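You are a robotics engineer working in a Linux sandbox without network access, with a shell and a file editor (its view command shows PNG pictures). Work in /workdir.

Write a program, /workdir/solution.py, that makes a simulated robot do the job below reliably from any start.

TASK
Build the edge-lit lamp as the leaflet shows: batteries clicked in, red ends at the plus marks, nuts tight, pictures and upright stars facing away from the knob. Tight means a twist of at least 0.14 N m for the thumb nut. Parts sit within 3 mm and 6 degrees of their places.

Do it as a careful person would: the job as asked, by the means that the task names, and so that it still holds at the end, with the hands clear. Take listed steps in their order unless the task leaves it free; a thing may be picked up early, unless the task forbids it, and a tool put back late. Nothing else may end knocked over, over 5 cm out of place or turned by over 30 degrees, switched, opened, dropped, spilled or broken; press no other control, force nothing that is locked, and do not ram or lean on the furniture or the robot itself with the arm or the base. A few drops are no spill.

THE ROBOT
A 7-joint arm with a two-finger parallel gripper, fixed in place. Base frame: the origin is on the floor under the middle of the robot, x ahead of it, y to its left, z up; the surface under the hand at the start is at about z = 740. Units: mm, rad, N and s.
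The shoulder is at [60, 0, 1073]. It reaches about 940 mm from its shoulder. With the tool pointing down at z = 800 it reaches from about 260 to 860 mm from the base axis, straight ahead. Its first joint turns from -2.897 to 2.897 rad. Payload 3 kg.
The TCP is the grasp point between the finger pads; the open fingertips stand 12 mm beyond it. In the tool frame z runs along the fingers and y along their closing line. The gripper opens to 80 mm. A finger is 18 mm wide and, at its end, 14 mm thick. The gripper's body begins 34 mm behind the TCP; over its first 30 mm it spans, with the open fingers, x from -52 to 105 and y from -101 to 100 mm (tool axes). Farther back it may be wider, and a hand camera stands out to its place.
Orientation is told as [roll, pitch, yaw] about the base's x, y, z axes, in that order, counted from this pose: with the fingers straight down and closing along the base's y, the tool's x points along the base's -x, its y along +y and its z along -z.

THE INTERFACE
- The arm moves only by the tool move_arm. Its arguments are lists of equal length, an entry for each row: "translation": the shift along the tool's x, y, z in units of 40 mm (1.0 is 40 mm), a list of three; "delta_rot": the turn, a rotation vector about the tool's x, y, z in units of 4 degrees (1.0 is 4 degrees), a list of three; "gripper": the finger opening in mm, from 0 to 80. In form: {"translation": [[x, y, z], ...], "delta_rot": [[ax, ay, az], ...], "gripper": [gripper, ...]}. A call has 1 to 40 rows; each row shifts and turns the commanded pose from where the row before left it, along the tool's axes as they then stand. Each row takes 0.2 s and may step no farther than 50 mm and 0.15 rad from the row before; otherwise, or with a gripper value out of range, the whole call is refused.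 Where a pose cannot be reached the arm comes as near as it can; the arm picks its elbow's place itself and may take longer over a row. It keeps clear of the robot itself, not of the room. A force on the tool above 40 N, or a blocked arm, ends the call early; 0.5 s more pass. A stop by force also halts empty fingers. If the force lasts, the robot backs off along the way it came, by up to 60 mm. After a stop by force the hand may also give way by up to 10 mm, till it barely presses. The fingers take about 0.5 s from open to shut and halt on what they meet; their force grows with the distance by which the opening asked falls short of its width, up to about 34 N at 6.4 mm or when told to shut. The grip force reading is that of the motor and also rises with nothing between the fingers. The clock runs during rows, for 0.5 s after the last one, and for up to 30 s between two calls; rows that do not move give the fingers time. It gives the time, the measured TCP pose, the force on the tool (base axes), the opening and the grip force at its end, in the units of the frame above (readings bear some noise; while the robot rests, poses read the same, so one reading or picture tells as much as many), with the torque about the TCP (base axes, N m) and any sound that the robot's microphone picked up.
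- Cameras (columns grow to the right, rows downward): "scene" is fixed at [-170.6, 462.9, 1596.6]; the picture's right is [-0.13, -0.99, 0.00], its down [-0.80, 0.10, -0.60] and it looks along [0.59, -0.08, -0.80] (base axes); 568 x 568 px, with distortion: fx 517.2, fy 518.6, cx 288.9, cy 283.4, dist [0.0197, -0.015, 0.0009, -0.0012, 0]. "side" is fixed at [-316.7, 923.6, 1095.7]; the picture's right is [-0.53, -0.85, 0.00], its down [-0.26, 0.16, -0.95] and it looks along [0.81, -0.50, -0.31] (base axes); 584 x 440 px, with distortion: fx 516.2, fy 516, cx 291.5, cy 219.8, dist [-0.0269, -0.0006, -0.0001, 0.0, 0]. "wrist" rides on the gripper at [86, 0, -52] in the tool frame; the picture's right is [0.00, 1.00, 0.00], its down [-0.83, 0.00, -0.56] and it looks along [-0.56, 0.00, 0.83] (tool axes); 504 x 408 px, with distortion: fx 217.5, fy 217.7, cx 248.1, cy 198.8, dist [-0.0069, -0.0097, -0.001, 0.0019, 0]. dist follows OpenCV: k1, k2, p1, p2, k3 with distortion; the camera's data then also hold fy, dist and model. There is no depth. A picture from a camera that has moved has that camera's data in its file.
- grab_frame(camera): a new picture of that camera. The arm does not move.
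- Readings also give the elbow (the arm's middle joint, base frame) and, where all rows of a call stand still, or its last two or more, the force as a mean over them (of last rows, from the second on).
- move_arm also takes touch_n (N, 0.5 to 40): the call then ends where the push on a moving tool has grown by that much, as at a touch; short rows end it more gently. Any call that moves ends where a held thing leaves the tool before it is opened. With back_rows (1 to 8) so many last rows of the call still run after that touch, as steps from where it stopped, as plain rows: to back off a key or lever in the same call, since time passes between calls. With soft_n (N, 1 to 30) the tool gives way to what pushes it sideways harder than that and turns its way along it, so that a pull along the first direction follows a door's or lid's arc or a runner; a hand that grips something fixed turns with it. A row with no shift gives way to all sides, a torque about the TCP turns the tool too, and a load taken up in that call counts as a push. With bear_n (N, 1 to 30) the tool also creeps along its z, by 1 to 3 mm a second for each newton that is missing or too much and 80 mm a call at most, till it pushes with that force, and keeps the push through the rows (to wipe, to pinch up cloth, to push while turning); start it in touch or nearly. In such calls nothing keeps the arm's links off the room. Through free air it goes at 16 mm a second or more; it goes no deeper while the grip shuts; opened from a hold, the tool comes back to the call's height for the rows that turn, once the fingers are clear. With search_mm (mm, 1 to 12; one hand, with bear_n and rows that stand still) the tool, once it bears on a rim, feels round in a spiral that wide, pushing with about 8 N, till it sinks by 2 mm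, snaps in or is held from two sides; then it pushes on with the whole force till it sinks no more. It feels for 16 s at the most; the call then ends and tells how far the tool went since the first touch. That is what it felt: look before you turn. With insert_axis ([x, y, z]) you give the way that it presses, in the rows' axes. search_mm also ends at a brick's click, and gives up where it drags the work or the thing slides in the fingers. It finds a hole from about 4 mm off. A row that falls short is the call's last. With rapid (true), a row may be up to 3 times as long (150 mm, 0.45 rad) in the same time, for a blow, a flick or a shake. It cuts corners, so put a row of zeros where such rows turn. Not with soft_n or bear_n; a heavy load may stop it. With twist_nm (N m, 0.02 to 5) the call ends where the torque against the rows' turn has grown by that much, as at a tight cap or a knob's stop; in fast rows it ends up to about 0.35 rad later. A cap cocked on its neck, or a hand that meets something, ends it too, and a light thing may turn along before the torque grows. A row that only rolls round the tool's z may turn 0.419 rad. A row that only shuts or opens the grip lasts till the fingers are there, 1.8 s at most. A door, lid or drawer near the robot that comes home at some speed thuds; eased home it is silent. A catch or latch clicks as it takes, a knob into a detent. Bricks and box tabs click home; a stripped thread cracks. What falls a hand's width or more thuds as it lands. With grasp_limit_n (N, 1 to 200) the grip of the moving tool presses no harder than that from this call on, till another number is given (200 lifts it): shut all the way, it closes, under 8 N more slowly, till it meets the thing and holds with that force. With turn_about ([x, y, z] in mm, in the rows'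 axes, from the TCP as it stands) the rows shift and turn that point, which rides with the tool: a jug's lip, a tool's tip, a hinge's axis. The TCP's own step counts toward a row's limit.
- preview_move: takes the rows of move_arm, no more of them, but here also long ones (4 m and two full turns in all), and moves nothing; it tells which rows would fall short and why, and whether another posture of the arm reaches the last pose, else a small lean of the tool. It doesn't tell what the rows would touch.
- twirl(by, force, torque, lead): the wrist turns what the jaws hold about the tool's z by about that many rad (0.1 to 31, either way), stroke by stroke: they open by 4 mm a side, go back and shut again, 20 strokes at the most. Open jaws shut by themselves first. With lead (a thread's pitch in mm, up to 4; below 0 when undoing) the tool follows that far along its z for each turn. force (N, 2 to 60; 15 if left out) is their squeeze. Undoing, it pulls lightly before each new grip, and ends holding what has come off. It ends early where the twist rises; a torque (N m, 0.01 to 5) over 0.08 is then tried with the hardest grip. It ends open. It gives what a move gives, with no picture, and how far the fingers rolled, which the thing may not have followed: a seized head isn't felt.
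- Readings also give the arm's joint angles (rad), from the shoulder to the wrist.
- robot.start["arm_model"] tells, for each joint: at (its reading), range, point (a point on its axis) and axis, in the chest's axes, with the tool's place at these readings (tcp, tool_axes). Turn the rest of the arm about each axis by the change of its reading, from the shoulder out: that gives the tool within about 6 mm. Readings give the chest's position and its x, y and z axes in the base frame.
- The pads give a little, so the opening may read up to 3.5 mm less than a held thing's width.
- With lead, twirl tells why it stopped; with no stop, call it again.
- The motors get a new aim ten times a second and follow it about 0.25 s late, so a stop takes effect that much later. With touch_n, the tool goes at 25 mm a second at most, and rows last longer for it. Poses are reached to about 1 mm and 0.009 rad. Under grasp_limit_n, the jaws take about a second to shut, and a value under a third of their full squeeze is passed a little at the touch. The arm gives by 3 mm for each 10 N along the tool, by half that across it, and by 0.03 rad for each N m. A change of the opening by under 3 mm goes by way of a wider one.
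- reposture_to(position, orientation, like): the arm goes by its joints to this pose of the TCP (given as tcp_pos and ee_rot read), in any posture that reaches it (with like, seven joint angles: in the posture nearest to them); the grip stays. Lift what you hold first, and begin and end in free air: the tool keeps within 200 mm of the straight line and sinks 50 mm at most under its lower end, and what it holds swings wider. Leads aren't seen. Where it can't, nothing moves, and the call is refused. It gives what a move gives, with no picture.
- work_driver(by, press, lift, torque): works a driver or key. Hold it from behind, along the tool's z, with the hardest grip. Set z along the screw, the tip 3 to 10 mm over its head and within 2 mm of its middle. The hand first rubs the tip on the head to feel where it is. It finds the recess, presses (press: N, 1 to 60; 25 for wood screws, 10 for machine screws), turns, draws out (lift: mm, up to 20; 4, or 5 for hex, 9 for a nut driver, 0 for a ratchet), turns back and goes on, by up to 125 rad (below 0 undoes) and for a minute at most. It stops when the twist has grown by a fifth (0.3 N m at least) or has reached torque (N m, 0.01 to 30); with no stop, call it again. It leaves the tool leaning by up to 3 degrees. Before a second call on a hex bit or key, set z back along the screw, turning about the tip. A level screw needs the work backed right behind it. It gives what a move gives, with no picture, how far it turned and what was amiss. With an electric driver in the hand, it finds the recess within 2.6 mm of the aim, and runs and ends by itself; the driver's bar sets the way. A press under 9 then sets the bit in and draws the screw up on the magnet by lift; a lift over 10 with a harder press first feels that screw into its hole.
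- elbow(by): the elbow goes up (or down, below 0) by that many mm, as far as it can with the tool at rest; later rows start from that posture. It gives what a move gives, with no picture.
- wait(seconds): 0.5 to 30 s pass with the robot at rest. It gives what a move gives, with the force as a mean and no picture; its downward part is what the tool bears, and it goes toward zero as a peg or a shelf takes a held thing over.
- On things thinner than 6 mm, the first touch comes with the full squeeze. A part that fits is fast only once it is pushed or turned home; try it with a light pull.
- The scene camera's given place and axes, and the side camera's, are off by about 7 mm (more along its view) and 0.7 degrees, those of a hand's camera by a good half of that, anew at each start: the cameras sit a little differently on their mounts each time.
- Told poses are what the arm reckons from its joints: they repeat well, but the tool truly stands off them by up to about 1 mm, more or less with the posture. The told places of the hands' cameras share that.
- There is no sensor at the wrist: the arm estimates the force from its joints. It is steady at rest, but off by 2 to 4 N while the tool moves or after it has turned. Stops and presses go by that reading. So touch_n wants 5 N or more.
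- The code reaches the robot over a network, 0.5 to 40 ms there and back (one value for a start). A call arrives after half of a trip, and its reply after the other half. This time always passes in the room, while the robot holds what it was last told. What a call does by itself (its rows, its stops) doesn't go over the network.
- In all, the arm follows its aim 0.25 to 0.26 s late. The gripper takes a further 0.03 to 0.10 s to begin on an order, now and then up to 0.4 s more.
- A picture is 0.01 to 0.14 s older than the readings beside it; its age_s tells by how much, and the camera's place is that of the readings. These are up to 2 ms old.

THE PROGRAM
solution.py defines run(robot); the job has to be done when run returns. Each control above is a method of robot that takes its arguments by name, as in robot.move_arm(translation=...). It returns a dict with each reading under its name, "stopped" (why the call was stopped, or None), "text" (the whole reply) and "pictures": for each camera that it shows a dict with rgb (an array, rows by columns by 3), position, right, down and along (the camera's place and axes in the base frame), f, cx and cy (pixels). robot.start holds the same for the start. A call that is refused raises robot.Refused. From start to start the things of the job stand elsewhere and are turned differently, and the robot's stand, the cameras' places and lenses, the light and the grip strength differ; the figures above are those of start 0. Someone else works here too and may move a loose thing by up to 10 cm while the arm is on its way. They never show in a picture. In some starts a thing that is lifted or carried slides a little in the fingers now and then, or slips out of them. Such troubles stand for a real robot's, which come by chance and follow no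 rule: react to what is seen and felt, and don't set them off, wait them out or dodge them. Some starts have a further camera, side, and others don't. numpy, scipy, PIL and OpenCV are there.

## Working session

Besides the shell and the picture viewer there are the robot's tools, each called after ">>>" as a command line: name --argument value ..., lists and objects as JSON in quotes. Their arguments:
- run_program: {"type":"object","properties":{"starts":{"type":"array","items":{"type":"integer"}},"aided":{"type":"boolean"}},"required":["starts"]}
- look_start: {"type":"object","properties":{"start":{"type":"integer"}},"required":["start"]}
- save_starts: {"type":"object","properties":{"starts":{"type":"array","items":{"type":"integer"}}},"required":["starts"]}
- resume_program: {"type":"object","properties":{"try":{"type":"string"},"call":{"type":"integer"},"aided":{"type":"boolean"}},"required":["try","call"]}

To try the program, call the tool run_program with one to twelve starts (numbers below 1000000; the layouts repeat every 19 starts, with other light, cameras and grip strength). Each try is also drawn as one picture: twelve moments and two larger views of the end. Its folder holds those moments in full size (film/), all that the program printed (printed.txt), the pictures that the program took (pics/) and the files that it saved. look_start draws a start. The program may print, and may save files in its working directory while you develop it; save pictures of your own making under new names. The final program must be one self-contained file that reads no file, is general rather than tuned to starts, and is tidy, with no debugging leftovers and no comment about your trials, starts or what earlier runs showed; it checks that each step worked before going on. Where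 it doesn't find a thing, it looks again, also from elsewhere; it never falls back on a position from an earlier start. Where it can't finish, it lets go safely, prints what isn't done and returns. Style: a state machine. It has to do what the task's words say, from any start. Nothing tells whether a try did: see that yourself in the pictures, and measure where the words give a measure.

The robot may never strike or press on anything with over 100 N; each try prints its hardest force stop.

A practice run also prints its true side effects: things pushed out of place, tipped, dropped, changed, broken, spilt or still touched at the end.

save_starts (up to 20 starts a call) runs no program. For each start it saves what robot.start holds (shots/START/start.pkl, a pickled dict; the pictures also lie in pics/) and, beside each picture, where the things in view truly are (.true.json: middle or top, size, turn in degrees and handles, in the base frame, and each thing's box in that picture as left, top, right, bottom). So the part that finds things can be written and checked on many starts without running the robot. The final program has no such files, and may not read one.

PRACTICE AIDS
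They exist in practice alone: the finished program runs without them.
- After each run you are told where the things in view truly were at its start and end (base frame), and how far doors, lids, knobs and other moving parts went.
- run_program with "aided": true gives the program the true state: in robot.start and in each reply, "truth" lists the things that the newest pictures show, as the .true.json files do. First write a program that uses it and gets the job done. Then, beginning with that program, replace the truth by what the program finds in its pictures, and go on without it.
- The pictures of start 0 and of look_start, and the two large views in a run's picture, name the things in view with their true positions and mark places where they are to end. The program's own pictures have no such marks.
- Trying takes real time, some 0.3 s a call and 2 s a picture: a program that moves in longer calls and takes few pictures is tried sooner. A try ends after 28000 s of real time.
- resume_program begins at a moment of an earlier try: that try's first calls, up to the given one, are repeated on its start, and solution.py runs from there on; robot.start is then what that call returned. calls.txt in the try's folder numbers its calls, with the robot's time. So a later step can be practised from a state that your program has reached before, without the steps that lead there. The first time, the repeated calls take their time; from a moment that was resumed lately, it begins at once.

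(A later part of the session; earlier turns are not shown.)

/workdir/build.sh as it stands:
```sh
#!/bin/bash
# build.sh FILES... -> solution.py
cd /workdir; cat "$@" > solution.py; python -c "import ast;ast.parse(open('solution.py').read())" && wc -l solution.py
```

```bash
cd /workdir; sed -n 1080,1625p /tmp/final.py
```

```text
# ---------------------------------------------------------------------------- the bench

# The leaflet leans back from beyond this distance from the shoulder.
BACK_LIMIT, BACK_SLOPE = 865.0, 0.5
NEAREST_PART, FARTHEST_PART, FARTHEST_STATION = 250.0, 885.0, 930.0
# With fewer points of its outline in view, a thing can't be told.
LEAST_EXTENT = 25
STATIONS = ("base", "rack", "mat", "deck")
# Balls round the wrist and the forearm: how far along the sixth axis and back along the fifth, and their radius.
FOREARM = np.array([(0, 0, 62), (45, 0, 58), (85, 0, 58), (80, 70, 48), (65, 140, 48), (0, 170, 62)])


class Bench:
    """What is known about the things on the table."""

    def __init__(self, chain):
        self.chain, self.kinds = chain, make_kinds()
        self.table = 740.0
        self.base, self.rack = Kind("base", base_solids(), post_grips(), 0, ()), Body("rack", rack_solids())
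        self.mat = Body("mat", mat_solids())
        self.battens = Body("battens", [box((-80, 80), (-96, 96), (-BATTEN_HEIGHT, 0), "unknown")])
        self.loose, self.fitted = [self.kinds[name].at(None) for name in RACK_SLOTS], {}
        # The kinds of which a part was lost, and so may have toppled.
        self.upset = set()

    def bodies(self, *without):
        everything = [self.base, self.rack, self.mat, self.battens, *self.loose, *self.fitted.values()]
        return [body for body in everything if body.pose is not None and not any(body is other for other in without)]

    def cloud(self, *without):
        return np.vstack([np.zeros((0, 3))] + [apply(body.pose, body.points) for body in self.bodies(*without)])

    def named(self, name):
        return [part for part in self.loose if part.name == name]

    def racked(self):
        return [part for part in self.loose if part.name in RACK_SLOTS
                and (part.pose is None or norm((part.pose - self.slot(part.name))[:2, 3]) < 15)]

    def slot(self, name):
        return self.rack.pose @ shift(y=RACK_SLOTS[name])

    def remove(self, part):
        self.loose = [other for other in self.loose if other is not part]
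        self.fitted = {step: other for step, other in self.fitted.items() if other is not part}

    def missing(self, name):
        fitted = sum(part.name == name for part in self.fitted.values())
        return self.kinds[name].count - fitted - len(self.named(name))

    def lamp(self):
        """What shows of the lamp from above: its deck once that is on, and its base until then."""
        return next((part for part in self.fitted.values() if part.name == "deck"), self.base)

    def move_lamp(self, pose):
        """Shifts and turns the whole lamp so that what shows of it comes to a pose."""
        shown = self.lamp().pose
        change = flat(*pose[:2, 3], shown[2, 3], yaw_of(pose)) @ inv(shown)
        for body in (self.base, *self.fitted.values()):
            body.pose = change @ body.pose

    def move_rack(self, pose):
        racked, self.rack.pose = self.racked(), pose
        for part in racked:
            part.pose = self.slot(part.name)

    def filled_rack(self):
        """The rack and what stands in it, as one body."""
        solids = [solid.placed(shift(y=RACK_SLOTS[part.name])) for part in self.racked() for solid in part.solids]
        return Body("rack", self.rack.solids + solids, self.rack.pose)

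    def ground_under(self, point):
        """The height of what a small part would lie on at a place."""
        deck = next((part for part in [*self.fitted.values(), *self.loose] if part.name == "deck"), None)
        for body, top in ((deck, DECK_THICKNESS), (self.base, 0.0), (self.mat, MAT_THICKNESS)):
            known = body and body.pose is not None
            if known and (np.abs(apply(inv(body.pose), point)) < body.corners.max(0))[:2].all():
                return body.pose[2, 3] + top
        return self.table

    def _settled(self, body, pose, view):
        """The pose at which a small part looks the same in a view, but lies on what is under it."""
        if body.name in STATIONS:
            return pose
        ray = pose[:3, 3] - view.pose[:3, 3]
        return shift(*ray * (self.ground_under(pose[:3, 3]) - self.table) / ray[2]) @ pose

    def search(self, body, look, height, views, most=1, near=None, least=0.6, known=()):
        """The body as it lies wherever the views show it, the surest first; known places are tried as well."""
        def within(points):
            if near is not None:
                return norm(points[:, :2] - near[:2], axis=1) < 130 + np.abs(body.corners).max()
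            farthest = FARTHEST_STATION if body.name in STATIONS else FARTHEST_PART
            return (self.chain.distance(points) > NEAREST_PART) & (self.chain.distance(points) < farthest)

        found, things = [], []
        others = self.bodies(body, *([self.rack, *self.racked()] if body.name == "rack" else self.named(body.name)))
        kin = [part for part in self.fitted.values() if part.name == body.name and part is not body]
        fixtures = [other for other in others if other in (self.rack, self.battens) and body.name != "deck"]
        for view in views:
            guesses = [(score, body.at(self._settled(body, pose, view)))
                       for score, pose in look.matches(view, height, within, most + 1)]
            for score, guess in guesses + [(1.2, part) for part in known]:
                thing, share, doubt = recognise(guess, view, others, body.name in self.upset)
                proven = share > least or look.telling and 0.95 < score <= 1
                distinct = thing.apart(kin, 1.5 * np.abs(body.corners).max()) and not in_line(view, thing, kin)
                if (proven and distinct and exposure(thing, view, others) > 0.4
                        and all(other.distance(thing.pose[None, :3, 3] + 3 * UP) > 0 for other in fixtures)):
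                    found.append((score * max(share, 0.5) - 0.1 * norm(doubt[:2]), thing))
        for _, thing in sorted(found, key=lambda match: -match[0]):
            if thing.apart(things, 16):
                things.append(thing)
        return things[:most]

    def find_rack(self, views):
        """Looks for the rack by its panes; false if the views don't show it."""
        look = rack_look(with_panels=len(self.racked()) == len(RACK_SLOTS))
        found = self.search(self.filled_rack(), look, self.table + RACK_FLOOR, views)
        if found:
            self.move_rack(found[0].pose)
        return bool(found)

    def find_parts(self, views, only_missing=False):
        """Renews the list of loose parts as far as the views show the table."""
        for kind in self.kinds.values():
            known = self.named(kind.name)
            wanted = self.missing(kind.name) + len(known)
            if kind.look is None or wanted <= 0 or only_missing and wanted == len(known):
                continue
            unseen = [part for part in known if all(exposure(part, view, self.bodies(part)) < 0.85 for view in views)]
            found = self.search(kind, kind.look, self.table + kind.rest, views, kind.count + 1, known=known)
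            parts = (unseen + [part for part in found if part.apart(unseen, 16)])[:wanted]
            self.loose = [part for part in self.loose if part.name != kind.name] + parts
            if kind.name == "deck" and parts and self.battens.pose is None:
                self.battens.pose = parts[0].pose

    def overreach(self, points):
        """How far the points stand out into where the leaflet may be."""
        return (self.chain.distance(points) - BACK_SLOPE * (points[:, 2] - self.table)).max() - BACK_LIMIT

    def hand_points(self, tool, gap, held=None):
        points = [apply(tool, fingers(round(gap)).corners), apply(tool, PALM.corners)]
        return np.vstack(points + ([apply(tool @ held.pose, held.corners)] if held else []))

    def room(self, tool, gap, cloud):
        """The clearance of the fingers, and that of the rest of the hand."""
        return (fingers(round(gap)).at(tool).distance(cloud),
                min(PALM.at(tool).distance(cloud), apply(tool, PALM.corners)[:, 2].min() - self.table))

    def arm_room(self, joints, cloud):
        """The clearance of the wrist and the forearm."""
        tool, points, axes = self.chain.forward(joints)
        hub = apply(tool, (0, 0, -self.chain.wrist_back))
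        centres = np.vstack([points[5] + FOREARM[:, :2] @ [axes[5], -axes[4]], (points[5] + hub) / 2])
        radii = np.r_[FOREARM[:, 2], FOREARM[0, 2]]
        tall = cloud[cloud[:, 2] > (centres[:, 2] - radii).min() - FAR]
        return (norm(tall[:, None] - centres, axis=2) - radii).min(initial=FAR)


# ---------------------------------------------------------------------------- moving and looking

TRAVEL_HEIGHTS = (62, 80, 105, 135, 175, 215, 260, 310)
SAFE_DESCENT = 55.0


class Worker:
    """The arm at the bench: it travels clear of what is known, and looks."""

    def __init__(self, robot):
        self.arm = Arm(robot)
        self.chain = self.arm.chain
        self.bench = Bench(self.chain)
        self.mount = MOUNT
        self.held, self.held_gap = None, 0.0

    def picture(self):
        return View(self.arm.picture("wrist"), self.arm.pose[:3, 3], self.arm.gap, self.mount)

    def go(self, *goals, **options):
        self.arm.move(*goals, **options)
        self._check()

    def _check(self):
        if self.held and self.arm.gap < self.held_gap - 2.5:
            name, self.held = self.held.name, None
            raise Setback(f"the {name} slipped out of the fingers")
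        if self.arm.stopped:
            raise Setback(f"a move was {self.arm.stopped}")

    def _aloft(self, pose, height):
        """The way from a pose up to a height within reach, and in from the leaflet."""
        bench, gap = self.bench, self.arm.opening
        high = raised(pose, max(0.0, bench.table + height - bench.hand_points(pose, gap, self.held)[:, 2].min()))
        inward = unit((self.chain.shoulder - high[:3, 3]) * [1, 1, 0])
        high = shift(*inward * 1.1 * max(0.0, self.chain.stretch(high) - FULL_STRETCH)) @ high
        return [high, shift(*inward * max(0.0, bench.overreach(bench.hand_points(high, gap, self.held)))) @ high]

    def _free_room(self, joints, cloud):
        """The clearance of the arm, the hand and what it holds, on their way through the air."""
        bench, tool = self.bench, self.chain.forward(joints)[0]
        points = bench.hand_points(tool, self.arm.opening, self.held)
        return min(*bench.room(tool, self.arm.opening, cloud), bench.arm_room(joints, cloud),
                   25 - bench.overreach(points), points[:, 2].min() - bench.table - 35,
                   self.held.at(tool @ self.held.pose).distance(cloud) if self.held else FAR)

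    def _way_room(self, start, end, cloud):
        way = np.linspace(start, end, 3 + int(np.abs(end - start).max() / 0.07))
        return min(self._free_room(joints, cloud) for joints in way)

    def travel(self, goal):
        """Goes up as far as needed, across by the joints, and down to a pose."""
        cloud, ways = self.bench.cloud(), []
        for height in TRAVEL_HEIGHTS:
            out, back = self._aloft(self.arm.aim, height), self._aloft(goal, height)
            start, end = self.chain.solve(out[1]), self.chain.solve(back[1])
            if end is not None:
                room = self._way_room(self.arm.joints if start is None else start, end, cloud)
                ways.append((min(room, 14), -height, out, back, end))
                if room >= 14:
                    break
        if not ways:
            raise Setback("a place is out of reach")
        _, _, out, back, end = max(ways, key=lambda way: way[:2])
        out = [pose for pose, before in zip(out, [self.arm.aim, *out]) if norm((pose - before)[:3, 3]) > 2]
        if out:
            self.go(*out)
        self.arm.swing(back[1], end)
        self._check()
        if norm((back[0] - back[1])[:3, 3]) > 2:
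            self.go(back[0], speed=80)
        self.go(goal, rest=1, speed=SAFE_DESCENT)

    def view_of(self, point, side=0.0, distance=260.0):
        """A picture of a point from well above it, from the robot's side or another."""
        cloud, yaws = self.bench.cloud(), self.chain.bearing(point) + side + np.array([0, 0.5, -0.5])
        for lift, yaw, lean in product((0, 45, 90, 150), yaws, (-0.3, -0.1, 0.1, 0.3)):
            tool = hand_at((0, 0, 0), yaw, lean)
            tool[:3, 3] = point - apply(tool @ MOUNT, (0, -0.2 * distance, distance))
            tool = raised(tool, lift + max(0.0, self.bench.table + 175 - tool[2, 3]))
            joints = self.chain.solve(tool) if self.chain.stretch(tool) < FULL_STRETCH - 10 else None
            if joints is not None and self._free_room(joints, cloud) > 14:
                self.travel(tool)
                return self.picture()
        raise Setback("there is no place to look from")

    def sweep(self, bearings, distance):
        """Pictures of the table from high above."""
        views, self.arm.opening = [], 0.0
        for bearing in sorted(bearings, reverse=self.chain.bearing(self.arm.pose[:3, 3]) > np.mean(bearings)):
            tool = hand_at(self.chain.around(bearing, distance, self.bench.table + 320), bearing, -0.22)
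            if self.chain.solve(tool) is not None:
                self.travel(tool)
                views.append(self.picture())
        return views

    def stand_clear(self):
        bearing = self.chain.bearing(self.arm.pose[:3, 3])
        self.travel(hand_at(self.chain.around(bearing, 450, self.bench.table + 300), bearing))

    def _outline_of_base(self, view):
        """The base's edges in one view, wherever in it the base shows."""
        base, sigma = self.bench.base, np.array([5, 5, 8, 0.01, 0.01, 0.03])
        middle = base.pose[:3, 3]
        matches = BASE_LOOK.matches(view, middle[2], lambda points: norm(points - middle, axis=1) < 240, 2)
        for guess in [pose for _, pose in matches] + [base.pose]:
            pose, share, _ = measure(base.at(guess), [view], [], sigma, (10, 6, 3, 2))
            if share > 0.75:
                return Edges(view, base.at(pose), [], 2)
        raise Setback("the base was not seen from above")

    def _fit_mount(self, outlines):
        """The camera's pose on the tool and the base's pose that suit all views, with the base at its known height."""
        base = self.bench.base

        def misfit(twelve):
            mount, pose = MOUNT @ nudge(twelve[:6]), base.pose @ nudge(twelve[6:])
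            return np.concatenate([edges.misfit(inv(edges.view.tool @ mount) @ pose) for edges in outlines])

        sigma = np.array([4, 4, 4, 0.007, 0.007, 0.007, 10, 10, 0.1, 0.002, 0.002, 0.1])
        change, _ = least_squares(misfit, sigma, rounds=10)
        if np.percentile(np.abs(misfit(change)), 80) > 1.0:
            raise Setback("the base did not show alike from all sides")
        return MOUNT @ nudge(change[:6]), base.pose @ nudge(change[6:])

    def calibrate(self):
        """Finds the camera's true place on the tool by turning over the base, and the table's height by touch."""
        bench, arm, base, outlines = self.bench, self.arm, self.bench.base, []
        base.pose = flat(*base.pose[:2, 3], bench.table + PLATE_HEIGHT, yaw_of(base.pose))
        bearing = self.chain.bearing(base.pose[:3, 3])
        above = self.chain.around(bearing, min(730.0, self.chain.distance(base.pose[:3, 3])), bench.table + 125)
        for yaw in (-0.5, 0.0, 0.5, 1.0):
            self.travel(hand_at(above, bearing + yaw * math.pi))
            outlines.append(self._outline_of_base(self.picture()))
        _, base.pose = self._fit_mount(outlines)
        spot = min(apply(base.pose, lattice((-15, 15), (-50, 10), FINGERTIP)), key=self.chain.distance)
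        arm.opening = 0.0
        self.go(*(hand_at(spot + height * UP, bearing + math.pi) for height in (35, 15)), rest=2, speed=SAFE_DESCENT)
        if arm.feel(-35 * UP):
            raise Setback("the base plate was not felt")
        base.pose[2, 3] = arm.pose[2, 3] - FINGERTIP - 0.2
        bench.table = base.pose[2, 3] - PLATE_HEIGHT
        self.go(raised(arm.aim, 10))
        self.mount, base.pose = self._fit_mount(outlines)


# ---------------------------------------------------------------------------- choosing grips

HOVER = 45.0
EASY_GRIPS = 12


class Plan:
    """A part, the grip to take it with, and the pose that it is to get."""

    def __init__(self, part, grip, opening, goal, cost):
        self.part, self.grip, self.opening, self.goal, self.cost = part, grip, opening, goal, cost


def strain(bench, tool, gap, cloud, least, leeway=35.0):
    """How awkward it is to come straight down to a tool pose; infinite where that can't be done."""
    chain, poses = bench.chain, [raised(tool, height) for height in (0, 12, 28, HOVER)]
    slack = FULL_STRETCH - max(map(chain.stretch, poses))
    if slack < 0 or bench.overreach(bench.hand_points(tool, gap)) > leeway:
        return math.inf
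    near = cloud[norm(cloud - tool[:3, 3], axis=1) < 330]
    finger_room, palm_room = np.min([bench.room(pose, gap, near) for pose in poses], 0)
    joints = chain.solve(tool, 0.16) if finger_room > least and palm_room > 2 else None
    arm_room = -1 if joints is None else bench.arm_room(joints, cloud)
    if arm_room < 0:
        return math.inf
    return sum(2 * max(0.0, 1 - room / ample) ** 2
               for room, ample in ((finger_room, 3), (palm_room, 7), (palm_room, 14), (arm_room, 20), (slack, 12)))


def pick_strain(bench, part, grip, cloud):
    """The strain of a pick, and the opening to come down with."""
    tool, points = part.pose @ grip.pick, apply(part.pose, part.points)
    if PALM.at(tool).distance(points) < 4:
        return math.inf, None
    for spare, extra in ((14, 0.0), (9, 0.3), (5, 1.0)):
        cost = strain(bench, tool, min(80.0, grip.span + spare), cloud, 0.3, max(35.0, bench.overreach(points)))
        if cost < math.inf:
            jostles = not grip.direct and part.at(tool @ inv(grip.hold)).distance(cloud) < 0
            return cost + extra + 3 * jostles, grip.span + spare
    return math.inf, None


def best_plan(bench, parts, goals, direct=True, clutter=np.zeros((0, 3))):
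    """The easiest way to bring one of the parts to one of the goals, or None."""
    best = None
    for part in parts:
        cloud = np.vstack([bench.cloud(part), clutter])
        above = cloud[cloud[:, 2] > apply(part.pose, part.corners)[:, 2].min() + 1.5]
        for grip in part.grips:
            if best and grip.cost >= best.cost - 0.1:
                break
            cost, opening = pick_strain(bench, part, grip, above) if grip.direct or not direct else (math.inf, None)
            for goal in goals:
                if grip.cost + cost < (best.cost - 0.1 if best else math.inf):
                    total = grip.cost + cost + strain(bench, goal @ grip.hold, grip.width, cloud, 0.0)
                    if total < (best.cost if best else math.inf):
                        best = Plan(part, grip, opening, goal, total)
    return best


def best_slide(bench, way):
    """The easiest grip on a post with which the base can be led along a way, or None."""
    base, cloud, best = bench.base, bench.cloud(bench.base), None
    for grip in base.grips:
        cost, opening = pick_strain(bench, base, grip, cloud)
        for pose in way[::-2]:
            if grip.cost + cost < (best.cost if best else math.inf):
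                cost = max(cost, strain(bench, pose @ grip.hold, grip.width, cloud, 0.0))
        if grip.cost + cost < (best.cost if best else math.inf):
            best = Plan(base, grip, opening, way[-1], grip.cost + cost)
    return best


def best_push(bench, body, grips):
    """The easiest of the places from which the fingers can push a body, or None."""
    cloud = bench.cloud(body, bench.battens) if body.name == "deck" else bench.cloud()
    costs = [grip.cost + strain(bench, body.pose @ grip.hold, grip.width, cloud, 1.5) for grip in grips]
    return grips[np.argmin(costs)] if min(costs) < math.inf else None


def best_stand(bench, tools, now):
    """The easiest of the tool poses at which a held panel would stand on the table, or None."""
    cloud = bench.cloud()
    costs = [strain(bench, tool, 4, cloud, 5) + norm(offset(now, tool)[3:]) / 2 + rank / 40
             for rank, tool in enumerate(tools)]
    return tools[np.argmin(costs)] if min(costs, default=math.inf) < math.inf else None


def can_take(bench, part, cloud):
    """Whether one of a part's easier direct grips is free."""
    grips = [grip for grip in part.grips if grip.direct][:EASY_GRIPS]
    return any(pick_strain(bench, part, grip, cloud)[0] < 2 for grip in grips)


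# ---------------------------------------------------------------------------- choosing places

CELL = 5.0
CLUTTER_HEIGHTS = (15.0, 33.0)
STUD_REACH = 788.0
TWIRL_RADIUS, TWIRL_HEIGHT = 120.0, 95.0
# The green pane goes in from the side, best from the lamp's left; the wrist is then about here in the lamp's plan.
WRIST_AT_GREEN_PANE = -195 - 40j
BASE_OUTLINE = in_plan(np.vstack([lattice((-110, 110), np.linspace(-85, 85, 12), 0),
                                  lattice(np.linspace(-110, 110, 15), (-85, 85), 0)]))


def best_spots(spots, merits, count):
    """The spots of most merit that lie well apart."""
    for _ in range(count):
        if len(spots):
            spot = spots[merits.argmax()]
            yield spot
            apart = np.abs(spots - spot) > 50
            spots, merits = spots[apart], merits[apart]


class Floor:
    """A plan of the table, with the cells that show something other than the table or a known thing."""

    def __init__(self, bench, views):
        self.bench = bench
        self.corner = in_plan(bench.base.pose[:3, 3]) - (700 + 700j)
        steps = np.arange(0, 1400, CELL)
        self.spots = self.corner + steps + 1j * steps[:, None]
        points = np.stack([self.spots.real, self.spots.imag, np.full(self.spots.shape, bench.table)], -1)
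        bare = np.max([view.probe("table", points, unseen=0.0) for view in views], 0) > 0.5
        self.strange = np.zeros(bare.shape, np.uint8)
        strange = ~bare & (self.clearance(bench.bodies()) > 25)
        self.strange = cv2.morphologyEx(strange.astype(np.uint8), cv2.MORPH_OPEN, np.ones((2, 2), np.uint8))

    def _cells(self, spots):
        cells = (spots - self.corner) / CELL
        return np.clip(np.rint(np.stack([cells.real, cells.imag], -1)), 0, len(self.spots) - 1).astype(np.int32)

    def clearance(self, bodies, strange=1):
        """Each cell's distance from the bodies and, as a rule, from anything strange."""
        taken = self.strange * strange
        for body in bodies:
            cv2.fillConvexPoly(taken, cv2.convexHull(self._cells(in_plan(apply(body.pose, body.corners)))), 1)
        return CELL * np.minimum(cv2.distanceTransform(1 - taken, cv2.DIST_L2, 5), len(taken))

    def read(self, plan, spots):
        cells = self._cells(spots)
        return plan[cells[..., 1], cells[..., 0]]

    def clutter(self, part):
        """Points on the rims of whatever strange things there are, except close to a part."""
        rims = self.spots[self.strange > cv2.erode(self.strange, np.ones((3, 3), np.uint8))]
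        rims = rims[np.abs(rims - in_plan(apply(part.pose, part.points[::12]))[:, None]).min(0) > 35]
        return np.vstack([np.c_[rims.real, rims.imag, np.full(len(rims), self.bench.table + height)]
                          for height in CLUTTER_HEIGHTS])

    def margins(self, spots, yaws):
        """For places of the base: by how much the hand can reach all studs and twirl there clear of the panes."""
        bench = self.bench
        studs = spots[:, None] + np.exp(1j * yaws)[:, None] * in_plan(STUDS)
        cloud = bench.cloud()
        tall = cKDTree(np.vstack([cloud[cloud[:, 2] > bench.table + TWIRL_HEIGHT], bench.chain.shoulder])[:, :2])
        room = tall.query(np.stack([studs.real, studs.imag], -1), distance_upper_bound=2 * TWIRL_RADIUS)[0]
        return np.minimum(STUD_REACH - np.abs(studs - in_plan(bench.chain.shoulder)), room - TWIRL_RADIUS).min(1)

    def base_margin(self):
        pose = self.bench.base.pose
        return self.margins(in_plan([pose[:3, 3]]), np.array([yaw_of(pose)]))[0]

    def _poorness(self, spots, yaws):
        """How poor the places are for building the lamp; infinite where that can't be done."""
        margins = self.margins(spots, yaws)
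        wrist = np.abs(spots + np.exp(1j * yaws) * WRIST_AT_GREEN_PANE - in_plan(self.bench.chain.shoulder))
        costs = 10 * (wrist > 745) + np.maximum(0, 520 - wrist) / 30 - np.minimum(margins, 25) / 40
        return np.where(margins > 7, costs, np.inf)

    @staticmethod
    def _gaps(parts, spots, yaws):
        """How far each part lies from the base at each of its places."""
        gaps = np.zeros((len(parts), len(spots)))
        for row, part in zip(gaps, parts):
            local = (in_plan(apply(part.pose, part.points[::12]))[:, None] - spots) / np.exp(1j * yaws)
            row[:] = np.maximum(np.abs(local.real) - 110, np.abs(local.imag) - 85).min(0)
        return gaps

    def base_way(self, small):
        """Poses along which the base can slide to a good place, and which of the small parts are in its way."""
        bench, start = self.bench, self.bench.base.pose
        moves = lattice(range(-24, 25), range(-24, 25), range(-20, 21))
        spots, yaws = in_plan(start[:3, 3]) + 10 * in_plan(moves), yaw_of(start) + 0.1 * moves[:, 2]
        plan = self.clearance(bench.bodies(bench.base, *small))
        rooms = self.read(plan, spots[:, None] + np.exp(1j * yaws)[:, None] * BASE_OUTLINE).min(1)
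        free = (rooms >= CELL) | (norm(moves, axis=1) < 2.5) & (rooms >= rooms[len(rooms) // 2])
        moves, spots, yaws, rooms = moves[free], spots[free], yaws[free], rooms[free]
        first, gaps = norm(moves, axis=1).argmin(), self._gaps(small, spots, yaws)
        brushed = gaps < np.minimum(8, gaps[:, [first]])
        tolls = 1 + 0.5 * brushed.sum(0) + 3 * np.maximum(0, 1 - rooms / 25) ** 2
        a, b = cKDTree(moves).query_pairs(1.8, output_type="ndarray").T
        lengths = norm((moves[a] - moves[b]) * [0.1, 0.1, 0.15], axis=1) * (tolls[a] + tolls[b]) / 2
        costs, before = csgraph.dijkstra(coo_matrix((lengths, (a, b)), (len(moves),) * 2), False, first, True)
        costs += self._poorness(spots, yaws) + (gaps < 22).sum(0) + np.where(rooms < 2 * CELL, np.inf, 0)
        if costs.min() == np.inf:
            raise DeadEnd("there is no place within reach for the base")
        path = [costs.argmin()]
        while path[0] != first:
            path.insert(0, before[path[0]])
        blocks = brushed[:, path].any(1) | (gaps[:, path[-1]] < 22)
        return ([flat(spots[i].real, spots[i].imag, start[2, 3], yaws[i]) for i in path],
                [part for part, blocked in zip(small, blocks) if blocked])

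    def parking(self, part, shunned, most):
        """Poses for a part on bare table within easy reach and clear of the shunned bodies, so many for each yaw."""
        bench = self.bench
        plan = np.minimum(self.clearance(bench.bodies(part)), self.clearance(shunned, strange=0) - 17)
        tall = self.clearance([bench.base, bench.rack, *shunned])
        distances = np.abs(self.spots - in_plan(bench.chain.shoulder))
        spots = self.spots[(distances > 400) & (distances < 740) & (plan > 20)]
        ease = np.minimum(self.read(tall, spots), 70) / 4 - np.abs(spots - in_plan(bench.base.pose[:3, 3])) / 60
        poses, cloud = [], np.vstack([bench.cloud(part)] + [apply(body.pose, body.points) for body in shunned[-1:]])
        for yaw in turns(4, math.pi):
            outline = spots[:, None] + np.exp(1j * yaw) * in_plan(part.points[::12])
            room = self.read(plan, outline).min(1, initial=np.inf)
            merits = (np.minimum(room, 35) + ease)[room > 15]
            places = (flat(spot.real, spot.imag, bench.table + part.rest, yaw)
                      for spot in best_spots(spots[room > 15], merits, most + 3))
            for place in islice((place for place in places if can_take(bench, part.at(place), cloud)), most):
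                poses += [place, place @ HALF_TURN]
        return poses

    def clearings(self, part, posture):
        """Poses for a part in a posture at the most open places: those in which it could be taken again, and all."""
        bench, poses = self.bench, []
        plan, cloud = self.clearance(bench.bodies(part)), np.vstack([bench.cloud(part), self.clutter(part)])
        distances = np.abs(self.spots - in_plan(bench.chain.shoulder))
        within = (distances > 340) & (distances < 780) & (plan > 20)
        for spot in best_spots(self.spots[within], (plan - np.maximum(0, distances - 700) / 2)[within], 12):
            poses += [flat(spot.real, spot.imag, bench.table, yaw) for yaw in turns(8)
                      if self.read(plan, spot + np.exp(1j * yaw) * in_plan(posture.points[::12])).min() > 12]
        return [pose for pose in poses if can_take(bench, posture.at(pose), cloud)], poses


# ---------------------------------------------------------------------------- handling parts

STANDING = np.array([5, 5, 0.3, 0.001, 0.001, 0.04])
FIRMLY_HELD = np.array([2.0, 0.25, 0.6, 0.004, 0.01, 0.004])
```

```bash
cd /workdir; ./build.sh src/[a-z]_*.py dev/hooks.py; rm -rf src_030; cp -r src src_030; df -h /workdir | tail -1; du -sh runs
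```

```text
2436 solution.py
/dev/vda        252G  8.2G   73G  11% /
6.7G	runs
```

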